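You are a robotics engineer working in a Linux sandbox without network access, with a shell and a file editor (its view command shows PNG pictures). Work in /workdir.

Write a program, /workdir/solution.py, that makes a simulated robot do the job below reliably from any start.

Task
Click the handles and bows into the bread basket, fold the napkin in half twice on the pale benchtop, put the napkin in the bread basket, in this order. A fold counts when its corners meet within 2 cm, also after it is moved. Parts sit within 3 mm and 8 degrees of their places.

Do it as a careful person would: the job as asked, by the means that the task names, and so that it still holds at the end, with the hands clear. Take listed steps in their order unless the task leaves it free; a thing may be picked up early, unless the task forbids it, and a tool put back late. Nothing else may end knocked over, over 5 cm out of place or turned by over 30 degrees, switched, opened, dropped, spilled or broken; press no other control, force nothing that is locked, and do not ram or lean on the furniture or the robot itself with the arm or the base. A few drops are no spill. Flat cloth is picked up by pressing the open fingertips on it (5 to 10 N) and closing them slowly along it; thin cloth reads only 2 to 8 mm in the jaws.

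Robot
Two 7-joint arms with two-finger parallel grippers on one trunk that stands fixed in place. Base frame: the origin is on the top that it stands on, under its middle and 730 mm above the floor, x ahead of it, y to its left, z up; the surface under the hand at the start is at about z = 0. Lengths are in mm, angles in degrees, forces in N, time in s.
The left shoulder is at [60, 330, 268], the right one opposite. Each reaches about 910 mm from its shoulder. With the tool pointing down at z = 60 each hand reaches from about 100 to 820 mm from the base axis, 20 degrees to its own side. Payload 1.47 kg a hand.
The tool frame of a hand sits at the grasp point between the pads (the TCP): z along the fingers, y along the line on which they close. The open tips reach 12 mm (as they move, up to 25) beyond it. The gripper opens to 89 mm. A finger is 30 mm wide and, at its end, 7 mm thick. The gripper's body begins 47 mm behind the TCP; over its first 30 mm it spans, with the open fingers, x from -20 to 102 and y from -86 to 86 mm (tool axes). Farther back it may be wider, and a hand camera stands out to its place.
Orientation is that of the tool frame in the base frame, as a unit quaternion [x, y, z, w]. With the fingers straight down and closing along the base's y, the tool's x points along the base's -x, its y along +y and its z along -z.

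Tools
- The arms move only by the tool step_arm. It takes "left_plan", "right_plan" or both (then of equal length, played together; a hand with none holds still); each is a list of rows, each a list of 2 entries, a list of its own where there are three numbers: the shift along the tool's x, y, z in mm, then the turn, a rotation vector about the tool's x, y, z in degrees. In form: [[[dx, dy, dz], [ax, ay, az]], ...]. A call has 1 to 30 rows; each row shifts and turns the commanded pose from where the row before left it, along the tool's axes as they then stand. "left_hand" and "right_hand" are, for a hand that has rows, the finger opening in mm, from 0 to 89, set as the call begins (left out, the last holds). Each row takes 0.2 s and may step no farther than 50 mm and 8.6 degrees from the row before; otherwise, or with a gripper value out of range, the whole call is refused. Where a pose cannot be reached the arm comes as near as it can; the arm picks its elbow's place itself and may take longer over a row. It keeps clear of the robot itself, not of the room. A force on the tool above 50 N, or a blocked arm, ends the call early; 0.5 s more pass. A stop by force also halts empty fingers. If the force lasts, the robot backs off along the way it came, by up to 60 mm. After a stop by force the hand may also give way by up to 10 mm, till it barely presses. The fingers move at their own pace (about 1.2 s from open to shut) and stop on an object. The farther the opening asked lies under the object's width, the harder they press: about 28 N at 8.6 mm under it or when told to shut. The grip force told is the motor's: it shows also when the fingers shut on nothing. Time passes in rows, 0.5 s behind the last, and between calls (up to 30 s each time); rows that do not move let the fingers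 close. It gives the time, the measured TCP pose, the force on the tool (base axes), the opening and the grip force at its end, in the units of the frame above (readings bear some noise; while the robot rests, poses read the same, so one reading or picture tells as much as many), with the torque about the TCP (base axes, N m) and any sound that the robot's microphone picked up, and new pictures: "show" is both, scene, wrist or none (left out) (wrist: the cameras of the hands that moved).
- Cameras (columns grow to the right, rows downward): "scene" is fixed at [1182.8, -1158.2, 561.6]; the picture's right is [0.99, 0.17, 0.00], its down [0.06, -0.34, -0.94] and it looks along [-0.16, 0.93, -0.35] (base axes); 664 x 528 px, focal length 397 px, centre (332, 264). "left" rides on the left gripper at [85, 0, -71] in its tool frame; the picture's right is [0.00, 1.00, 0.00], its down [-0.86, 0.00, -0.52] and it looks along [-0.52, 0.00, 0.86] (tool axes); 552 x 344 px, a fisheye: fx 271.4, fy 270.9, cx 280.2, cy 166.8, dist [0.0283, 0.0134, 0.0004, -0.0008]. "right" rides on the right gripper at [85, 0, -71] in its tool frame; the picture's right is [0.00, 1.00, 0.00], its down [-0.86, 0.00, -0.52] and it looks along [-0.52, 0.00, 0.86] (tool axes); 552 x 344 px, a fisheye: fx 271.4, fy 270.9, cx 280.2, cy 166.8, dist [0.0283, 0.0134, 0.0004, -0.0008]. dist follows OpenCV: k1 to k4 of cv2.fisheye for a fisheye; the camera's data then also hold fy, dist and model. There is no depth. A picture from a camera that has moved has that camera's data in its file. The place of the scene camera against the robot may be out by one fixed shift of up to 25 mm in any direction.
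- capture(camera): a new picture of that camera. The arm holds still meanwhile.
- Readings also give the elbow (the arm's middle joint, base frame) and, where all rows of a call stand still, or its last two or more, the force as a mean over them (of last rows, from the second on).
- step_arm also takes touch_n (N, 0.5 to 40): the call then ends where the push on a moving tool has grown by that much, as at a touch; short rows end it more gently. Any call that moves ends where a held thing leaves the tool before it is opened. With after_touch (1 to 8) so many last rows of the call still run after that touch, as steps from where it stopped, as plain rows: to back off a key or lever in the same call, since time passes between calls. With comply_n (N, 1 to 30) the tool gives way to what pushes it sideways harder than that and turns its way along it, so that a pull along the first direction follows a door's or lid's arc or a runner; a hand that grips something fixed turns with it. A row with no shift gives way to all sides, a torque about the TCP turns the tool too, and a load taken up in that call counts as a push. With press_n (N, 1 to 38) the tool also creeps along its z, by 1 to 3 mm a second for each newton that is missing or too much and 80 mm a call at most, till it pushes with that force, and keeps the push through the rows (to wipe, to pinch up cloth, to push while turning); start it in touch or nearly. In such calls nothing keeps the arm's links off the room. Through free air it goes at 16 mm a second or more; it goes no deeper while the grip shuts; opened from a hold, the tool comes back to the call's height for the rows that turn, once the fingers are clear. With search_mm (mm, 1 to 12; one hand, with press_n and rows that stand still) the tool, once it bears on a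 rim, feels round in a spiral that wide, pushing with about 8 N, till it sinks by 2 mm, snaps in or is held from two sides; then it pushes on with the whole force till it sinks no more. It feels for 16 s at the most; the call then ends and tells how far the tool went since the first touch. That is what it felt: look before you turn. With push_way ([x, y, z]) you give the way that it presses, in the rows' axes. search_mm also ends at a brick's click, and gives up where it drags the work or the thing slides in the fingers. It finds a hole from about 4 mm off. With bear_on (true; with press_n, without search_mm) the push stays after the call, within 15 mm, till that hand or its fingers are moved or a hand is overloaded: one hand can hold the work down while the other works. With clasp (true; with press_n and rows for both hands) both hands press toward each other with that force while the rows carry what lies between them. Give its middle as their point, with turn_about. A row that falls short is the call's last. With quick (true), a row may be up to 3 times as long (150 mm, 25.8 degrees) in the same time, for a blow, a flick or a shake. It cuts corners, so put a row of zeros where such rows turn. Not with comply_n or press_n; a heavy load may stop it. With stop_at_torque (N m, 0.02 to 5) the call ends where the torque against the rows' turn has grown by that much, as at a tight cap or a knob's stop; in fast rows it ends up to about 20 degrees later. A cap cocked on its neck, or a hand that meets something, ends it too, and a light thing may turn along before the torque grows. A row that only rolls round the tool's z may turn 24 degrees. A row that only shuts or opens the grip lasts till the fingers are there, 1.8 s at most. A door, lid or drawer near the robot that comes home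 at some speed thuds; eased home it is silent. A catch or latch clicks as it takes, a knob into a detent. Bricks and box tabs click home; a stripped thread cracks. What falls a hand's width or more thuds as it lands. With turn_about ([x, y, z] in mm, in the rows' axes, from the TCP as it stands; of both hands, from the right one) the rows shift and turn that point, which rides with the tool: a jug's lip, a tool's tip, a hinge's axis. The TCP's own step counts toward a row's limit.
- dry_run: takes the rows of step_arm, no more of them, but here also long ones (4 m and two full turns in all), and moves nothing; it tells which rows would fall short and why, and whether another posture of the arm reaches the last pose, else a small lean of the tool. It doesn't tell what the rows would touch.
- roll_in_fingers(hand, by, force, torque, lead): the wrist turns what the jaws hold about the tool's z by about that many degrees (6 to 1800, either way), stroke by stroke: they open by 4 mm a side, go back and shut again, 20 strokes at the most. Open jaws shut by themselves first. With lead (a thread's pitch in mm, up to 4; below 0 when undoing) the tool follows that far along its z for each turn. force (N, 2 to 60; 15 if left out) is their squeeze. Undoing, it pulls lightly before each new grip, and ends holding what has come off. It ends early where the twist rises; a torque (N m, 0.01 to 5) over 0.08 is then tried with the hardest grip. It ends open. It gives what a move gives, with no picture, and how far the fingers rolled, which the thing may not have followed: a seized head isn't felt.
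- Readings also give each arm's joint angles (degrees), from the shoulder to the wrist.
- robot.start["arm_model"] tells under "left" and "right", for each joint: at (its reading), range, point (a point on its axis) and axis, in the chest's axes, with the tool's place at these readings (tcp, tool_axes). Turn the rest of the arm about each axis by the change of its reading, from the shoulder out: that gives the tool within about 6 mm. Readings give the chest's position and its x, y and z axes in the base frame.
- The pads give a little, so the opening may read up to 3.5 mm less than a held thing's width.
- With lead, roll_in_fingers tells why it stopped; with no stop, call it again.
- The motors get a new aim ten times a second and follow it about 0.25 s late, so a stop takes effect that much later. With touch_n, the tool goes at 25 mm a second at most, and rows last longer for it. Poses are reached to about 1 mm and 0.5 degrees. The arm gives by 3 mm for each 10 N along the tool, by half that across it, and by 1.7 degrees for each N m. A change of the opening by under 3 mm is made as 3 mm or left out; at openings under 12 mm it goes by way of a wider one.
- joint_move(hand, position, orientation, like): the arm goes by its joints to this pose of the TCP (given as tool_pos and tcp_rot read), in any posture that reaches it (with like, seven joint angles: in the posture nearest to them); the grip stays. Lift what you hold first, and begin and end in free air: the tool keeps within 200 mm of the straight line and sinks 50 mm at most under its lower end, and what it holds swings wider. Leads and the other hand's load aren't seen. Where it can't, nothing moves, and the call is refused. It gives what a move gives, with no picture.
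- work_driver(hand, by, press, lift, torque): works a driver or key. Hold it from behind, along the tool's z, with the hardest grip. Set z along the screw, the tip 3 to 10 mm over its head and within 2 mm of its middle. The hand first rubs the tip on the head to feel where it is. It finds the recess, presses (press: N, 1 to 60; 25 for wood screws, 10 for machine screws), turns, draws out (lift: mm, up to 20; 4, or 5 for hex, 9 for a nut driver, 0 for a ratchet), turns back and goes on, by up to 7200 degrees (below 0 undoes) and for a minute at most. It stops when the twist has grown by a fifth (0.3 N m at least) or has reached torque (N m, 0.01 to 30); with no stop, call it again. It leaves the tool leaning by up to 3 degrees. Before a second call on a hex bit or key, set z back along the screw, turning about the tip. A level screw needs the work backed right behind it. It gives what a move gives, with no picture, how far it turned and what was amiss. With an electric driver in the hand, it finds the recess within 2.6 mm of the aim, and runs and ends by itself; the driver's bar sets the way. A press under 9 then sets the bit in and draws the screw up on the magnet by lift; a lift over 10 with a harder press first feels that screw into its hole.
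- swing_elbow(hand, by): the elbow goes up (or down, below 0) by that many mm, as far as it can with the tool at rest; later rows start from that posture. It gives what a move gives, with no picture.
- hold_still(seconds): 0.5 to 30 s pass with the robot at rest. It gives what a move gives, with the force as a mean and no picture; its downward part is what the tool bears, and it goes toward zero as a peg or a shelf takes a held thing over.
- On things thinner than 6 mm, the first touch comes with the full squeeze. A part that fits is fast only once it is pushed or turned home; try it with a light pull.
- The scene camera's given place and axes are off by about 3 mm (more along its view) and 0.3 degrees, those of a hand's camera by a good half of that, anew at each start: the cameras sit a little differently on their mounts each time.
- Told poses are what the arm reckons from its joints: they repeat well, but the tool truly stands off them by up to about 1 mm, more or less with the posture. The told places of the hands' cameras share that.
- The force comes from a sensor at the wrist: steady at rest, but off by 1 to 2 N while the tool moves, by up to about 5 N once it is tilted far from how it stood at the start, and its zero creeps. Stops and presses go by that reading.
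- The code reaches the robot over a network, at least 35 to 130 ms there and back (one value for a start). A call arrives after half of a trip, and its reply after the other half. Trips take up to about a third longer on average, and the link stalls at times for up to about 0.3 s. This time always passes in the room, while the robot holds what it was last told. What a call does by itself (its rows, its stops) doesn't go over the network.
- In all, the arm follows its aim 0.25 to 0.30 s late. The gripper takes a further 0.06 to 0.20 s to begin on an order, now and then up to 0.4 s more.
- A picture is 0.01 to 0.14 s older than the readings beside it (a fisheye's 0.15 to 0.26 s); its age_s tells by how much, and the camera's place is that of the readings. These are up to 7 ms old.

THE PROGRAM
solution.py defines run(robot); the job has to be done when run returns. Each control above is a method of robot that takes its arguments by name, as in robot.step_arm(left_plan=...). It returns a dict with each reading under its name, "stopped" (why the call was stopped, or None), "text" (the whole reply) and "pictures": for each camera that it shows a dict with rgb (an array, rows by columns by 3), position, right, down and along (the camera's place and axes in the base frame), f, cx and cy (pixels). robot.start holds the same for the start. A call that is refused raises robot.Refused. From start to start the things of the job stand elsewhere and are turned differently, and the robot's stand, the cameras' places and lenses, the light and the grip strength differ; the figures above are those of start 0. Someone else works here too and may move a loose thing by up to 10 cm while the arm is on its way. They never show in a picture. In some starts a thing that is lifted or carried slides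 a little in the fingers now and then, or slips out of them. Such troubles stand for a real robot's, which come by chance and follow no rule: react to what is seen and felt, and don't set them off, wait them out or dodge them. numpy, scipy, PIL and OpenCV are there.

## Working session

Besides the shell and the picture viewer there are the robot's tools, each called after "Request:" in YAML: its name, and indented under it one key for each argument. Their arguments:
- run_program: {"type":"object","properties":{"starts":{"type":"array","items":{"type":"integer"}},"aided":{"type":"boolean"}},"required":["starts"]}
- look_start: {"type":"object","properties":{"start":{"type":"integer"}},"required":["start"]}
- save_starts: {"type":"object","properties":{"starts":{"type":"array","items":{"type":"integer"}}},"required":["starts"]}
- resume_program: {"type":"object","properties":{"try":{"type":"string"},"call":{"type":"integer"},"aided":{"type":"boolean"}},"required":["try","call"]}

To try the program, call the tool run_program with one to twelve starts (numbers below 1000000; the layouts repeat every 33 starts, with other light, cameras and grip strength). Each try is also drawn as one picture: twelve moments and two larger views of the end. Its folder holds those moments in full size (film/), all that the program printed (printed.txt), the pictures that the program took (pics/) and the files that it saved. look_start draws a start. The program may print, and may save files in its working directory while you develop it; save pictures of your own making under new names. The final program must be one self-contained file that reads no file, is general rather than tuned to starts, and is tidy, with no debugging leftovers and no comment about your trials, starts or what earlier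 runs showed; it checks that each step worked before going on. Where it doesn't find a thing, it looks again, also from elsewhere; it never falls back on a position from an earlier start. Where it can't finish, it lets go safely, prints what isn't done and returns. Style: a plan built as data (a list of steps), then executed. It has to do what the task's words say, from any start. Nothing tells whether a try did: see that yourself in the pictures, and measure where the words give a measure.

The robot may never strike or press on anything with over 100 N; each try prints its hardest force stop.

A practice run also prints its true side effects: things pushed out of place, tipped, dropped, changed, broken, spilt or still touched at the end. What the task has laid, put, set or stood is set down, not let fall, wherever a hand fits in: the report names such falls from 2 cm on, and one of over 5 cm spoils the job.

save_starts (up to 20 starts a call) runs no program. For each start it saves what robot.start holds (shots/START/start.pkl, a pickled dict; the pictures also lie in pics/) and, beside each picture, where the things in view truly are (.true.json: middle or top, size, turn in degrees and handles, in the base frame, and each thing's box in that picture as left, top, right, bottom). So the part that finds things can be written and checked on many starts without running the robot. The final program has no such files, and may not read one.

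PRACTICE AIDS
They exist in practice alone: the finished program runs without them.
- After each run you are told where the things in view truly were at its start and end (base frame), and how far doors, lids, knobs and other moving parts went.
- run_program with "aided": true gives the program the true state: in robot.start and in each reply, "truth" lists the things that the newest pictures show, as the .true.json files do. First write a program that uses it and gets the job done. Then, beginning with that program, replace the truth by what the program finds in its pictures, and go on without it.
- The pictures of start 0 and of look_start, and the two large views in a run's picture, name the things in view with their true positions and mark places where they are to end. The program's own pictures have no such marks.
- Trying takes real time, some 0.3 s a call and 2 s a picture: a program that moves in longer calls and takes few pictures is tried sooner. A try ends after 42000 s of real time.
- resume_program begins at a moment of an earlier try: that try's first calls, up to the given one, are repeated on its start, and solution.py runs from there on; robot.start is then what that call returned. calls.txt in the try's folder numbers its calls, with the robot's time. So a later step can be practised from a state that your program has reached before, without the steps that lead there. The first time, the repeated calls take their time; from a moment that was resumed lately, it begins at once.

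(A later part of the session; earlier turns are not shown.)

```bash
cd /workdir && ls src dev && wc -l src/*.py && cat mk.sh
```

```text
dev:
c1.py
c2.py
c3.py
cl.py
dbg.py
e1.py
e2.py
e3.py
e4.py
e5.py
e6.py
ed.py
f1.py
f2.py
f3.py
f4.py
f5.py
g1.py
g2.py
g3.py
g4.py
g5.py
g6.py
h1.py
h2.py
h3.py
h4.py
h5.py
h6.py
h7.py
h8.py
hx.py
i1.py
i2.py
i3.py
ih2.py
inhand.py
j1.py
j2.py
j3.py
k1.py
kin.py
lib0.py
m1.py
m2.py
m3.py
mk_mock.py
mock.py
mocknap.py
mockparts.py
mockspread.py
mv.py
nlog.py
nv.py
off.py
old_napkin.py
old_napkin2.py
old_napkin3.py
old_napkin4.py
old_napkin5.py
old_napkin6.py
old_napkin7.py
old_napkin8.py
old_napsee5.py
old_parts.py
old_parts1.py
old_parts2.py
old_scene2.py
p1.py
p2.py
p3.py
p4.py
plog.py
plog2.py
pv.py
q0.py
q1.py
q2.py
q5.py
replay.py
truebows.pkl
truebows.py
ts.py
undef.py
va.py
vb.py
vc.py
vh.py
vp.py
vz.py

src:
a_head.py
b_geom.py
c_arm.py
d_view.py
e_napsee.py
f_things.py
g_bow.py
h_scene.py
k_parts.py
m_napkin.py
x_steps.py
z_run.py
    14 src/a_head.py
   113 src/b_geom.py
   419 src/c_arm.py
   105 src/d_view.py
   164 src/e_napsee.py
    86 src/f_things.py
   137 src/g_bow.py
   226 src/h_scene.py
   418 src/k_parts.py
   586 src/m_napkin.py
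    45 src/x_steps.py
     8 src/z_run.py
  2321 total
#!/bin/bash
cd /workdir; cat src/[a-y]_*.py "$@" > solution.py; python3 -m py_compile solution.py
python3 dev/undef.py
```

```bash
cd /workdir && cat src/m_napkin.py
```

```text
# ---------------------------------------------------------------- handling the napkin

NARROW_PINCH = 32         # takes the top layer
WIDE_PINCH = 58           # takes all layers
PLEAT = 1.4, 13           # what the jaws read on a pleat, at least and at most
INSET = 16                # of a pinch at a corner: from one hem ...
LIP = 25                  # ... and from the hem that its ridge runs along
BROAD_LIP = 52            # leaves the corner flat, and a cuff that is heavy enough to fall open again
HEM_SPAN = 280            # between two hands that hold the ends of a hem
LONGEST_SPAN = 350
OPEN, TANGLED = 0.68, 0.28     # shares of its area that the napkin covers: at least, when it lies open, and at most, when tangled
# Ways of the hands, as depths from the bench's edge and heights. Drawn over the edge, a hem can't tuck under.
LAYING_OUT = [(130, 300), (70, 380), (-25, 350), (-25, 230), (90, 195), (240, 115), (287, 50)]
DANGLING = [(130, 370), (60, 370), (60, 320), (220, 160), (310, 50)]
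FOLDING = [(90, 200), (-25, 195), (-25, 132), (45, 118), (140, 52), (160, 36)]
# A way through the basket, as distances from its middle and heights.
OVER_THE_RIM = [(-160, 215), (-160, 150), (-90, 135), (-10, 105), (35, 55), (52, 40)]


class OutOfReach(Setback):
    """No way was found to begin a move, and nothing has been touched."""


class Pinch(NamedTuple):
    p: np.ndarray
    ridge: float          # heading of the pleat; it forms best along the weave
    width: float = NARROW_PINCH

    def poses(self):
        return [Pose(at_height(self.p, tip_depth(self.width)), pointing(self.ridge + flip)) for flip in (0, 180)]


class Hold(NamedTuple):
    """How the napkin hangs between both hands."""
    facings: dict         # of the hands' cameras, from the bench's length
    span: float


def tilted(pose, vector):
    """The pose turned about the shut fingertips."""
    tip = pose.to_base([0, 0, tip_depth(0)])
    return Pose(tip + turn(vector) @ (pose.p - tip), turn(vector) @ pose.R)


class NapkinWork:
    """Spreads the napkin, folds it twice and lays it in the basket."""

    def __init__(self, scene):
        self.scene, self.rig = scene, scene.rig
        self.left, self.right = self.rig.arms
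        self.cloth = self.hem = None
        self.loose = None                      # once it is folded: the heading of its loose corners
        self.made = []                         # the moves toward opening it, since it was last folded or shaken out
        self.spent = []                        # where the last hand let go while the other held on

    @property
    def free_arms(self):
        return [arm for arm in self.rig.arms if not arm.stays]

    @property
    def keeper(self):
        return next((arm for arm in self.rig.arms if arm.stays), None)

    def look(self, distance=420, shifts=in_a_row(-100, 0, 100)):
        """Finds the napkin as it lies now, with a hand that doesn't hold it; gives the views."""
        for place in self.scene.places(self.scene.napkin_at):
            with contextlib.suppress(Setback):
                views, target = [], place
                for _ in range(3):
                    views += self.rig.look(target, distance, shifts, self.free_arms)
                    self.cloth = Cloth(views, level(place, self.scene.yaw))
                    self.scene.napkin_at = place = at_height(self.cloth.middle, 0)
                    if self.keeper or not len(self.cloth.cut):
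                        break
                    target = at_height(place + self.cloth.cut[len(self.cloth.cut) // 2], 0) / 2
                return views
            if self.keeper:
                break
        raise Setback("the napkin is nowhere to be seen")

    def find_corners(self):
        """Looks at the napkin, and once more at each tip in front that fewer than two views show."""
        views, area = self.look(), self.scene.area
        if self.keeper and self.cloth.cover > OPEN:
            return []
        for tip in self.cloth.tips():
            patch = Plan(level(tip, 0), (40, 40), 10).points
            if area.to_own(tip)[1] < area.to_own(self.cloth.middle)[1] and sum(view.shows(patch) for view in views) < 2:
                with contextlib.suppress(Setback):
                    views += self.rig.look(tip, 330, in_a_row(-60, 60), self.free_arms)
        self.cloth = Cloth(views, self.cloth.plan.frame)
        return agreeing(views, self.cloth.plan.frame)

    # ---- pinching

    def gather(self, grips, width, to=0):
        """Presses the open fingertips on the cloth, draws them together and eases off."""
        rig = self.rig
        rig.play({arm: [STILL] for arm in grips}, opening=width)
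        rig.glide_all({arm: [pose.lifted_to(tip_depth(width) - 8)] for arm, pose in grips.items()}, stride=5, touch_n=4)
        rig.play({arm: [STILL] * 4 for arm in grips}, press_n=7)
        rig.play({arm: [STILL] * 2 for arm in grips}, opening=to, press_n=7)
        rig.glide_all({arm: [pose.lifted_to(arm.pose.p[2] + 9)] for arm, pose in grips.items()})

    def pinch(self, arm, pose, width):
        for wider in (0, 8, 16):
            self.rig.reach(arm, pose.shifted(35 * UP), opening=width + wider)
            self.gather({arm: pose}, width + wider)
            if PLEAT[0] <= arm.opening < PLEAT[1]:
                return
            self.let_go([arm], width, rise=20)
        raise Setback("the fingers did not get hold of the napkin")

    def pinch_both_layers(self, grips):
        """A pleat that is first gathered loosely takes the lower layer up with it."""
        self.gather(grips, 40, to=14)
        self.gather(grips, 44)

    def carry(self, paths, stride=22, **options):
        stopped = self.rig.glide_all(paths, stride=stride, **options)
        if min(arm.opening for arm in paths) < EMPTY:
            raise Setback("the napkin has left the fingers")
        if stopped and "touch_n" not in options:
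            raise Setback(f"the napkin could not be carried: {stopped}")

    def let_go(self, arms, opening=34, rise=70):
        for _ in range(3):
            self.rig.play({arm: [STILL] * 2 for arm in arms}, opening=opening)
            if min(arm.opening for arm in arms) > opening - 6:
                break
            self.rig.glide_all({arm: [arm.pose.shifted(8 * UP)] for arm in arms})
        self.rig.glide_all({arm: [arm.pose.shifted(-rise * arm.pose.R[:, 2])] for arm in arms}, stride=20)
        for arm in arms:
            arm.stays = False

    def put_down(self):
        """Gets the empty hands out of the way, lays whatever hangs from the fingers on the bench and lets go."""
        rig, area = self.rig, self.scene.area
        for arm in rig.arms:
            arm.stays = EMPTY < arm.opening < 15
        for arm in rig.arms:
            with contextlib.suppress(Setback):
                rig.park(arm)
        holding = [arm for arm in rig.arms if arm.stays]
        if holding:
            aside, depth, z = area.to_own(np.mean([arm.pose.p for arm in holding], 0))
            if z > 140 or depth < 20:
                self.scene.napkin_at = area.to_base([0, 160, 0])
                shift = area.R @ [np.clip(aside, -90, 90) - aside, 240 - depth, 0]
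                rig.glide_all({arm: [arm.pose.lifted_to(max(z, 240)), arm.pose.shifted(shift / 2).lifted_to(220)] for arm in holding}, stride=22)
                rig.glide_all({arm: [self.clear(arm.pose.shifted(shift / 2).lifted_to(60))] for arm in holding}, stride=5, touch_n=12)
            self.let_go(holding)

    def clear(self, pose):
        """The pose, raised till the hand touches nothing that stands on the bench."""
        return pose if self.fits([pose], 36) else self.clear(pose.shifted(8 * UP))

    def fits(self, poses, opening):
        """Whether the hand touches nothing in these poses but the bench or the basket's floor."""
        poses = [pose.lifted_to(max(pose.p[2], 35)) if self.scene.basket_gap(pose.p) < 0 else pose for pose in poses]
        return all(room(pose, opening, self.rig.boxes) > 5 for pose in poses)

    # ---- with one hand

    def take_single(self, pinches, route):
        """Takes the napkin at the handiest of some pinches, given with their costs; route yields ways on, with theirs."""
        def ways(pinch):
            for arm, pose in itertools.product(self.rig.arms, pinch.poses()):
                if self.fits([pose], pinch.width) and np.isfinite(arm.strain(pose)):
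                    yield from cheapest((cost + arm.strain(pose.lifted_to(LOW_TRAVEL_Z), pose, *onward), (arm, pinch, pose, onward))
                                        for cost, onward in route(arm, pose) if self.fits(between(pose, *onward), 30))[:1]

        for _, (arm, pinch, pose, onward) in best_first(pinches, ways):
            if self.rig.try_travel(arm, pose, *onward):
                self.pinch(arm, pose, pinch.width)
                return arm, onward
        raise OutOfReach("no hand can take the napkin where it lies")

    def draw_out(self, ends):
        """Draws a bundle by its nearest end to where both hands get at it, no part of it past the bench's edge, and holds on."""
        area = self.scene.area
        front = area.to_own(self.cloth.outline)[:, 1].min()

        def route(arm, pose):
            depth = max(50, area.to_own(pose.p)[1] - front + 25)
            for (cost, aside), twist in itertools.product(enumerate((125, 70)), (0, 45, -45)):
                end = Pose(area.to_base([aside * arm.side, depth, 50]), turn([0, 0, twist]) @ pose.R)
                yield 2 * cost + abs(twist) / 45, [pose.lifted_to(65), end]

        pinches = [(area.to_own(end.p)[1] / 25 + end.doubt / 3, end.pinch(self.cloth.middle)) for end in ends]
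        arm, onward = self.take_single(pinches, route)
        self.carry({arm: onward})
        self.scene.napkin_at = onward[1].p + 150 * unit(onward[0].p - onward[1].p)
        arm.stays, self.spent = True, []

    def draw_aside(self, corners):
        """Draws the open napkin by a front corner, away from what keeps a hand off the other one."""
        area = self.scene.area

        def goal(p):
            return area.to_base([135 * np.sign(area.to_own(p)[0]), 55, 45])

        pinches = [corner_pinch(corner, corner.p - np.sign(area.to_own(corner.p)[0]) * area.R[:, 0])
                   for corner in corners if corner.score > 0.94 and area.to_own(corner.p)[1] < 90]
        pinches = [(-apart(pinch.p, goal(pinch.p)) / 5, pinch) for pinch in pinches if abs(area.to_own(pinch.p)[0]) < 115]
        arm, onward = self.take_single(pinches, lambda arm, pose: [(0, [pose.lifted_to(45), Pose(goal(pose.p), pose.R)])])
        self.lay({arm: onward}, 1)

    def dangle(self, ends):
        """Hangs the napkin from its top layer alone, so that tangles fall out, draws it out on the bench and holds on."""
        def route(arm, pose):
            facing = heading(-pose.R[:, 0]) - self.scene.yaw
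            for span, twist in itertools.product((200, 40), (0, 90, -90)):
                yield (200 - span) / 100 + abs(twist) / 45, [pose.lifted_to(300), *self.track(arm, facing + twist, -span / 2, DANGLING[:3]),
                                                             *self.track(arm, facing + twist, span, DANGLING[3:])]

        def cost(end):
            return end.doubt if self.loose is None else abs(wrap(heading(end.p - self.cloth.middle) - self.loose)) / 10

        pinches = [(cost(end), end.pinch(self.cloth.middle, deeper=25)) for end in ends]
        arm, onward = self.take_single(pinches + [(15, self.cloth.pinch_near(self.cloth.middle))], route)
        self.loose, self.made, self.scene.napkin_at = None, [], self.scene.area.to_base([0, 170, 0])
        self.carry({arm: onward}, stride=18)
        arm.stays, self.spent = True, []

    def peel(self, corner):
        """Lifts the top corner off the folded napkin, turning it as a page; gives a pinch for the corner that it has bared."""
        area = self.scene.area
        side = np.sign(area.R[:, 0] @ (corner.p - self.cloth.middle))
        pinch = corner_pinch(corner, corner.p - side * area.R[:, 0], INSET + 3, BROAD_LIP)

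        def route(arm, pose):
            if arm.side != side and side * pose.R[:, 0] @ area.R[:, 0] > 0:
                yield 0, [pose.lifted_to(70), *(Pose(at_height(pose.p + share * area.R @ [-103 * side, 80, 0], 70),
                                                     turn([0, 0, 142 * side * share]) @ pose.R) for share in (0.5, 1))]

        arm, onward = self.take_single([(0, pinch)], route)
        self.loose = None
        self.carry({arm: onward})
        arm.stays = True
        return pinch

    # ---- with both hands

    def eased(self, arm, pose, axis):
        """The pose, leant about an axis as far as eases the arm; upright where the fingertips are near the bench."""
        leant = {lean: tilted(pose, lean * axis) for lean in (range(-45, 46, 15) if pose.p[2] > 40 else [0])}
        return next(best_first([(2 + (lean / 28) ** 2, lean) for lean in leant],
                               lambda lean: [(min(arm.strain(leant[lean]), 1e3) - 2, leant[lean])]))[1]

    def track(self, arm, facing, span, stops):
        """A hand's poses through some depths and heights over the work area."""
        area = self.scene.area
        poses = [area.carrying(Pose(np.array([arm.side * span / 2, depth, z]), pointing(facing))) for depth, z in stops]
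        return [self.clear(self.eased(arm, pose, area.R[:, 0])) for pose in poses]

    def abreast(self, hold, stops):
        return {arm: self.track(arm, hold.facings[arm], hold.span, stops) for arm in self.rig.arms}

    def ways_abreast(self, grips, stops, wrings):
        """Yields the costs, paths and holds with which both hands can go from some grips through some stops."""
        arms = self.rig.arms
        left, right = (grips[arm][0].p for arm in arms)
        twist, span, middle = wrap(self.scene.yaw - heading(left - right)), apart(left, right), (left + right) / 2
        centre, halfway = at_height((middle + self.scene.area.to_base([0, stops[0][0], 0])) / 2, 0), turn([0, 0, twist / 2])

        def ways(option):
            arm, pose, wring = option
            facing = 90 * round(wrap(heading(-pose.R[:, 0]) + twist - self.scene.yaw) / 90) + wring
            path = [pose, pose.lifted_to(LOW_TRAVEL_Z), Pose(centre + halfway @ at_height(pose.p - middle, 200), halfway @ pose.R),
                    *self.track(arm, facing, span - abs(wring) / 6, stops[:1]), *self.track(arm, facing, max(span, 260), stops[1:])]
            return [(arm.strain(*path), (abs(wring) / 20, path, facing))]

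        options = [[(abs(wring) / 20, (arm, pose, wring)) for pose in grips[arm] for wring in wrings
                    if self.fits([pose], NARROW_PINCH) and np.isfinite(arm.strain(pose))] for arm in arms]
        if abs(twist) < 135 and all(options):
            for pair in itertools.product(*(itertools.islice(best_first(some, ways), 2) for some in options)):
                costs, paths, facings = zip(*(found for _, found in pair))
< truncated lines 279-305 >
...t.stays = False
                    self.carry({arm: path[1:4] for arm, path in paths.items()}, stride=20)
                    return hold
        self.left.stays, self.right.stays = keepers
        raise OutOfReach("the two hands do not get at the napkin")

    def draw_taut(self, hold, stop, span, stride):
        """Draws the hands apart, to a span at the most, till the napkin pulls; gives the hold as it is then."""
        self.carry(self.abreast(hold._replace(span=span), [stop]), stride=stride, touch_n=4)
        return hold._replace(span=(self.left.pose.p - self.right.pose.p) @ self.scene.area.R[:, 0])

    def hang(self, choices, lip=LIP):
        """Hangs the napkin taut between both hands and draws it onto the bench."""
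        stops = [(depth - (lip - LIP) * (depth > 200), z) for depth, z in LAYING_OUT]
        hold = self.take_pair(choices, stops, wrings=(0, 90, -90))
        self.loose, self.scene.napkin_at = None, self.scene.area.to_base([0, 170, 0])
        hold = self.draw_taut(hold, stops[0], LONGEST_SPAN, stride=5)
        self.carry(self.abreast(hold._replace(span=hold.span - 6), stops[1:]))

    def hang_by_hem(self, hem):
        pinches = [corner_pinch(corner, other.p, INSET, BROAD_LIP) for corner, other in (hem, hem[::-1])]
        self.hang([(0, dict(zip(self.rig.arms, pinches)))], BROAD_LIP)
        self.let_go(self.rig.arms, 45)

    def unfold(self, corners):
        """Hangs the folded napkin from two neighbouring corners of its top layers."""
        if len(corners) == 2:
            self.hang_by_hem(corners)
        else:
            pinch = self.peel(corners[0])
            with contextlib.suppress(OutOfReach):
                self.hang([(0, {self.rig.other(self.keeper): pinch})], BROAD_LIP)
            self.put_down()

    def hang_by_pair(self, pairs):
        """The hand with the thinner pleat holds on."""
        self.hang([(cost, dict(zip(self.rig.arms, pair))) for cost, pair in pairs])
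        self.hand_over(max(self.rig.arms, key=lambda arm: arm.opening))

    def hang_by_side(self, pairs):
        """A cuff along a side falls out only once that side hangs down."""
        self.hang_by_pair([(cost, (a, b)) for cost, (a, b) in pairs if abs(wrap(heading(a.p - b.p) - self.scene.yaw, 180)) > 50])

    def hang_on(self, pinches):
        keeper = self.keeper
        self.hang([(cost, {self.rig.other(keeper): pinch}) for cost, pinch in pinches])
        self.hand_over(keeper)

    def hand_over(self, giver):
        self.spent = [giver.pose.p]
        self.let_go([giver], 45)
        self.rig.other(giver).stays = True

    # ---- steps

    def next_moves(self, corners):
        """The moves that may open the napkin further as it lies, the best first, each with its arguments."""
        cover, ends = self.cloth.cover, loose_ends(self.cloth, corners, self.scene.area)
        hangs = [move for move in self.made if move in (self.hang_by_hem, self.hang_by_pair, self.hang_by_side, self.hang_on)]
        is_open = cover > OPEN
        stuck = len(hangs) >= (12 if is_open else 6 if cover > TANGLED else 1)
        if self.keeper:
            return [(self.hang_on, [] if is_open or stuck else next_pinches(ends, self.keeper.pose.p, self.spent)), (self.put_down,)]
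        neighbours, others = pinch_pairs(ends, is_open)
        if stuck:
            moves = []
        elif is_open:
            promising = self.hem and (flat_behind(self.cloth, self.hem) or hangs[-1:] != [self.hang_by_hem])
            moves = [(promising, self.hang_by_hem, self.hem),
                     (self.draw_aside not in self.made[-2:], self.draw_aside, corners),
                     (len(hangs) > 2 and {self.hang_on, self.hang_by_side}.isdisjoint(hangs[-2:]), self.hang_by_side, neighbours),
                     (self.hem, self.hang_by_hem, self.hem),
                     (True, self.hang_by_pair, neighbours + others)]
        elif self.loose is not None:
            moves = [(self.scene.basket_gap(self.cloth.middle) > 0, self.unfold, self.loose_corners())]
        else:
            moves = [(True, self.hang_by_pair, neighbours),
                     (self.draw_out not in self.made[-2:], self.draw_out, ends),
                     (True, self.hang_by_pair, others)]
        return [move for fitting, *move in moves if fitting] + [(self.dangle, ends)]

    def spread(self):
        """Hangs the napkin from corner after corner, till it has hung from a straight hem and shows the opposite one straight."""
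        self.scene.forget_heap()
        self.rig.flip_cost = 6
        for _ in range(12):
            corners = self.find_corners()
            self.hem = front_hem(self.cloth, corners, self.scene.yaw) if self.cloth.cover > OPEN else None
            straight = [move in (self.hang_by_hem, self.unfold) for move in [None] + self.made]
            if self.hem and flat_behind(self.cloth, self.hem) and all(straight[-1 if is_neat(self.hem) else -3:]):
                return
            for move, *arguments in self.next_moves(corners):
                with contextlib.suppress(OutOfReach):
                    move(*arguments)
                    self.made.append(move)
                    break
            else:
                break
        self.hem = None

    def check_spread(self):
        if not self.hem:
            raise Setback("the napkin would not open out")

    def fold(self, hold):
        """Draws the line that the napkin hangs from taut, so that the halves fall flat together, and lays them on their side."""
        self.scene.napkin_at = self.scene.area.to_base([0, 95, 0])
        self.lay(self.abreast(self.draw_taut(hold, FOLDING[0], hold.span + 16, stride=1), FOLDING[1:]), 2)

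    def fold_once(self):
        """Lifts the napkin by the ends of its centre line."""
        self.made = []
        ends = [self.cloth.centre_line_end(*corners) for corners in (self.hem, self.hem[::-1])]
        pinches = [Pinch(p, heading(ends[0] - ends[1])) for p in ends]
        hold = self.take_pair([(0, dict(zip(self.rig.arms, pinches)))], FOLDING)
        self.loose = self.scene.yaw - 90
        self.fold(hold)

    def way_across(self, middle, hold, arm, front):
        """How a hand comes to a line across the strip, lifts it by that and turns abreast of the other hand."""
        side = -1 if arm is front else 1
        grip = Pose(np.array([0, side * hold.span / 2, tip_depth(40)]), pointing(-90 * side))
        pose, halfway = middle.carrying(grip), turned(middle, [0, 0, 45 * front.side]).carrying(grip)
        return [pose.shifted(100 * arm.side * middle.R[:, 0] + 20 * pose.R[:, 0]).lifted_to(LOW_TRAVEL_Z), pose.lifted_to(85), pose,
                *(stop if arm.strain(stop) < 8 else self.eased(arm, stop, stop.R[:, 0]) for stop in (pose.lifted_to(195), halfway.lifted_to(200))),
                *self.track(arm, hold.facings[arm], hold.span, FOLDING)]

    def stand_across(self, middle, hold):
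        """Brings both hands to either side of a line across the strip; gives the one in front, and a way on for both."""
        rig = self.rig
        for front, back in itertools.permutations(rig.arms):
            paths = {arm: self.way_across(middle, hold, arm, front) for arm in rig.arms}
            with contextlib.suppress(Setback):
                if np.isfinite(rig.strain(paths)) and rig.try_travel(front, paths[front][0], onward=paths[front]):
                    rig.reach(front, paths[front][0])
                    rig.swing_to(back, *paths[back])
                    if rig.can_glide(paths):
                        return front, paths
        raise OutOfReach("the two hands do not get at the strip")

    def fold_again(self):
        """The same across the middle of the strip."""
        rig = self.rig
        strip, size = self.cloth.rectangle(self.scene.yaw)
        hems, crease = (self.cloth.halfway(strip.to_base([0, side * (size[1] / 2 - 25), 0]), heading(strip.R[:, 0])) for side in (-1, 1))
        hold = Hold({self.left: 180, self.right: 0}, size[1] - 23)
        front, paths = self.stand_across(level(at_height((hems + crease) / 2, 0), heading(crease - hems) - 90), hold)
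        rig.glide_all({arm: [path[1], path[2].lifted_to(45)] for arm, path in paths.items()}, opening=40)
        self.pinch_both_layers({arm: path[2] for arm, path in paths.items()})
        self.carry({arm: path[3:6] for arm, path in paths.items()}, stride=15)
        self.loose = self.scene.yaw - 90 + 45 * front.side
        self.fold(hold)
        rig.glide_all({arm: [arm.pose.shifted(60 * arm.side * self.scene.area.R[:, 0]).lifted_to(LOW_TRAVEL_Z)] for arm in paths})

    def put_in_basket(self):
        """Takes the folded napkin by its last fold and draws it into the basket over the front rim."""
        self.scene.find_basket()
        self.look(330, in_a_row(-60, 60))
        square, size = self.cloth.rectangle(self.scene.yaw + 90)
        line = self.scene.basket.carrying(level([0, 0, 0], 90))
        pinch = Pinch(square.to_base([size[0] / 2 - 27, 0, 0]), heading(square.R[:, 1]), WIDE_PINCH)

        def route(arm, pose):
            grip = Pose(np.zeros(3), square.R.T @ pose.R)
            yield 0, [pose.lifted_to(190), *(line.carrying(grip.shifted([x, 0, z] - 15 * grip.R[:, 0])) for x, z in OVER_THE_RIM)]

        arm, onward = self.take_single([(0, pinch)], route)
        self.scene.napkin_at = line.p
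        self.lay({arm: onward}, 3)

    def lay(self, paths, pause):
        """Carries the hanging napkin along some paths, lets it come to rest after some of their poses, and lets go."""
        self.carry({arm: path[:pause] for arm, path in paths.items()}, stride=15)
        self.rig.play({arm: [STILL] * 3 for arm in paths})
        self.carry({arm: path[pause:] for arm, path in paths.items()}, stride=15)
        self.let_go(list(paths))

    def loose_corners(self):
        """Of the rectangle that the folded napkin fills; the left one first."""
        frame, size = self.cloth.rectangle(self.scene.yaw)
        outward = [np.array([x, y, 0]) for x in (1, -1) for y in (-1, 1)]
        return [Corner(frame.to_base(out * at_height(size, 0) / 2), heading(-frame.R @ out), 0, 1)
                for out in outward if unit(frame.R @ out) @ way(self.loose) > 0.6]

    def check_shape(self, length):
        """Makes sure that the napkin lies as a full rectangle: a layer out of line enlarges it or leaves a notch at the loose corners."""
        self.look(330, in_a_row(-60, 60))
        size = self.cloth.rectangle(self.scene.yaw)[1]
        notch = max(apart(corner.p, self.cloth.outline).min() for corner in self.loose_corners())
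        shares = size / [length, NAPKIN / 2]
        if shares.min() < 0.96 or shares.max() > 1.085 or notch > 11 or self.cloth.area < 0.88 * size.prod():
            raise Setback(f"the layers do not lie in line: the napkin measures {size.round()}, with a notch of {notch:.0f}")

    def check_strip(self):
        self.check_shape(NAPKIN)

    def check_square(self):
        self.check_shape(NAPKIN / 2)

    def check_in_basket(self):
        self.scene.find_basket()
        self.check_square()
        if self.scene.basket_gap(self.cloth.outline).max() > -10:
            raise Setback("the napkin is not well inside the basket")


# ---------------------------------------------------------------- choosing where to take the napkin

class End(NamedTuple):
    """A corner of the napkin, or a tip of its outline that may hide one."""
    p: np.ndarray
    doubt: float
    corner: Corner = None
    tip_pinch: Pinch = None

    def pinch(self, toward, deeper=0):
        return corner_pinch(self.corner, toward, INSET + deeper, LIP + deeper) if self.corner else self.tip_pinch


def corner_pinch(corner, toward, inset=INSET, lip=LIP):
    """The pinch has its ridge along the hem that leads toward a place."""
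    side = 1 if wrap(heading(toward - corner.p) - corner.inward) > 0 else -1
    along, inward = corner.inward + 45 * side, corner.inward - 45 * side
    return Pinch(corner.p + inset * way(along) + lip * way(inward), along)


def loose_ends(cloth, corners, area):
    ends = [End(corner.p, 100 * max(0, 0.975 - corner.score), corner) for corner in corners[:4]]
    ends += [End(p, 9, None, cloth.pinch_near(p)) for p in cloth.tips() if all(apart(p, end.p) > 50 for end in ends)]
    return [end for end in ends if area.to_own(end.pinch(cloth.middle).p)[1] > 15]


def pinch_pairs(ends, is_open):
    """Pairs of pinches with their costs: those at what seem to be neighbouring corners, and the others.

    A bundle has opposite corners at its two ends, and their neighbours along its sides."""
    neighbours, others = [], []
    for a, b in itertools.permutations(ends, 2):
        alike = a.corner and b.corner and a.corner.parity == b.corner.parity
        least, most = (190, 335) if is_open else (110, 255)
        if apart(a.p, b.p) > least:
            (others if alike or apart(a.p, b.p) > most else neighbours).append((a.doubt + b.doubt, (a.pinch(b.p), b.pinch(a.p))))
    return neighbours, [(cost + 15, pair) for cost, pair in others]


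def next_pinches(ends, held, spent):
    """Pinches, with their costs, for a hand to join the one that holds on.

    After a hang, a corner lies free at the far end; a bundle that has been drawn out has them along its sides."""
    def cost(end):
        far = min(apart(end.p, p) for p in [held] + spent)
        if spent:
            return end.doubt + max(0, HEM_SPAN - far) / 15 if far > 80 and apart(end.p, held) > 160 else np.inf
        return end.doubt + 15 * (far > 235) if far > 110 else np.inf

    return [(cost(end), end.pinch(held)) for end in ends]


def front_hem(cloth, corners, yaw):
    """The left and the right corner, as seen from the bulk of the cloth, of the hem in front, if that lies straight."""
    for left, right in itertools.permutations(corners, 2):
        along = heading(left.p - right.p)
        if (abs(apart(left.p, right.p) - NAPKIN) < 24 and min(left.score, right.score) > 0.92
                and max(abs(wrap(left.inward - along - 135)), abs(wrap(right.inward - along - 45)), abs(wrap(along - yaw)) / 2) < 20
                and apart(np.linspace(left.p, right.p, 20)[:, None], cloth.outline).min(1).max() < 25):
            return left, right
    return None


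def is_neat(hem):
    """Whether neither corner of a hem curls up."""
    left, right = hem
    return left.parity != right.parity and apart(left.p, right.p) > NAPKIN - 3 and min(left.score, right.score) > 0.95


def flat_behind(cloth, hem):
    """Whether a good half of the napkin lies flat and whole behind a hem."""
    left, right = (corner.p for corner in hem)
    frame, half = level((left + right) / 2, heading(left - right)), apart(left, right) / 2
    rim = frame.to_base([(side * half, depth, 0) for side in (1, -1) for depth in range(0, 220, 20)] + [(x, 0, 0) for x in range(-120, 121, 40)])
    return cloth.cover > 0.8 and half > NAPKIN / 2 - 6 and apart(rim[:, None], cloth.outline).min(1).max() < 18
```

```bash
cd /workdir && sed -n 274,308p src/m_napkin.py; cat src/x_steps.py src/z_run.py src/a_head.py
```

```text
        options = [[(abs(wring) / 20, (arm, pose, wring)) for pose in grips[arm] for wring in wrings
                    if self.fits([pose], NARROW_PINCH) and np.isfinite(arm.strain(pose))] for arm in arms]
        if abs(twist) < 135 and all(options):
            for pair in itertools.product(*(itertools.islice(best_first(some, ways), 2) for some in options)):
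                costs, paths, facings = zip(*(found for _, found in pair))
                yield sum(costs) + self.rig.strain(dict(zip(arms, paths))), dict(zip(arms, paths)), Hold(dict(zip(arms, facings)), span)

    def take_pair(self, choices, stops, wrings=(0,)):
        """Takes the napkin with both hands and lifts it. Each choice gives a cost and the pinches of the hands that are free."""
        rig = self.rig

        def ways(pinches):
            self.left.stays = self.right.stays = False
            grips = {arm: pinches[arm].poses() if arm in pinches else [arm.pose] for arm in rig.arms}
            return [(cost, (paths, hold, pinches)) for cost, paths, hold in self.ways_abreast(grips, stops, wrings) if cost < 30]

        def stand_over(arm, path):
            arm.stays = False
            arm.stays = any(rig.try_travel(arm, path[0].shifted(aside * arm.side * way(self.scene.yaw)).lifted_to(110), path[0].lifted_to(110),
                                           onward=path) for aside in (0, 70, 140))
            if arm.stays:
                rig.reach(arm, path[0].lifted_to(110))
            return arm.stays

        keepers = [arm.stays for arm in rig.arms]
        for _, (paths, hold, pinches) in itertools.islice(best_first(choices, ways), 6):
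            for order in itertools.permutations(sorted(pinches, key=lambda arm: arm.parked)):
                self.left.stays, self.right.stays = keepers
                if all(stand_over(arm, paths[arm]) for arm in order) and rig.can_glide({arm: path[:4] for arm, path in paths.items()}):
                    for arm in order:
                        self.pinch(arm, paths[arm][0], pinches[arm].width)
                    self.left.stays = self.right.stays = False
                    self.carry({arm: path[1:4] for arm, path in paths.items()}, stride=20)
                    return hold
        self.left.stays, self.right.stays = keepers
# ---------------------------------------------------------------- the plan

class Step(NamedTuple):
    goal: str
    work: Callable        # does the step
    check: Callable       # raises Setback if the result isn't right
    recover: Callable     # frees the hands after a setback
    tries: int
    back: int = 0         # how many steps to go back after a setback


def make_plan(scene, parts, napkin):
    return [
        Step("find the things on the bench", scene.survey, scene.check_found, parts.let_go, tries=3),
        *[Step(f"click in the {seat.name}", functools.partial(parts.click_in, seat),
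               functools.partial(parts.check_clicked, seat), parts.recover, tries=16) for seat in SEATS],
        Step("spread the napkin", napkin.spread, napkin.check_spread, napkin.put_down, tries=12),
        Step("fold the napkin in half", napkin.fold_once, napkin.check_strip, napkin.put_down, tries=6, back=1),
        Step("fold it in half again", napkin.fold_again, napkin.check_square, napkin.put_down, tries=5, back=2),
        Step("lay it in the basket", napkin.put_in_basket, napkin.check_in_basket, napkin.put_down, tries=3, back=3),
    ]


def execute(rig, plan):
    """Works through the steps; gives those that remain undone."""
    index, setbacks = 0, [0] * len(plan)
    while index < len(plan):
        step = plan[index]
        rig.begin_try(again=setbacks[index] > 0)
        try:
            step.work()
            step.check()
            print(f"done: {step.goal}")
            index += 1
        except Setback as setback:
            print(f"setback ({step.goal}): {setback}")
            with contextlib.suppress(Setback):
                step.recover()
            setbacks[index] += 1
            if setbacks[index] >= step.tries:
                break
            index -= step.back
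    return plan[index:]


def run(robot):
    scene = Scene(Rig(robot))
    parts, napkin = PartsWork(scene), NapkinWork(scene)
    undone = execute(scene.rig, make_plan(scene, parts, napkin))
    if undone:
        with contextlib.suppress(Setback):
            parts.let_go()
        print("not done: " + "; ".join(step.goal for step in undone))
"""Clicks the handles and bows into the bread basket, folds the napkin twice and lays it in.

Lengths are in mm, angles in degrees, forces in N; places are in the robot's base frame.
"""
import contextlib
import functools
import itertools
from typing import Callable, NamedTuple

import cv2
import numpy as np
from scipy import cluster, ndimage, optimize
from scipy.spatial.transform import Rotation
```

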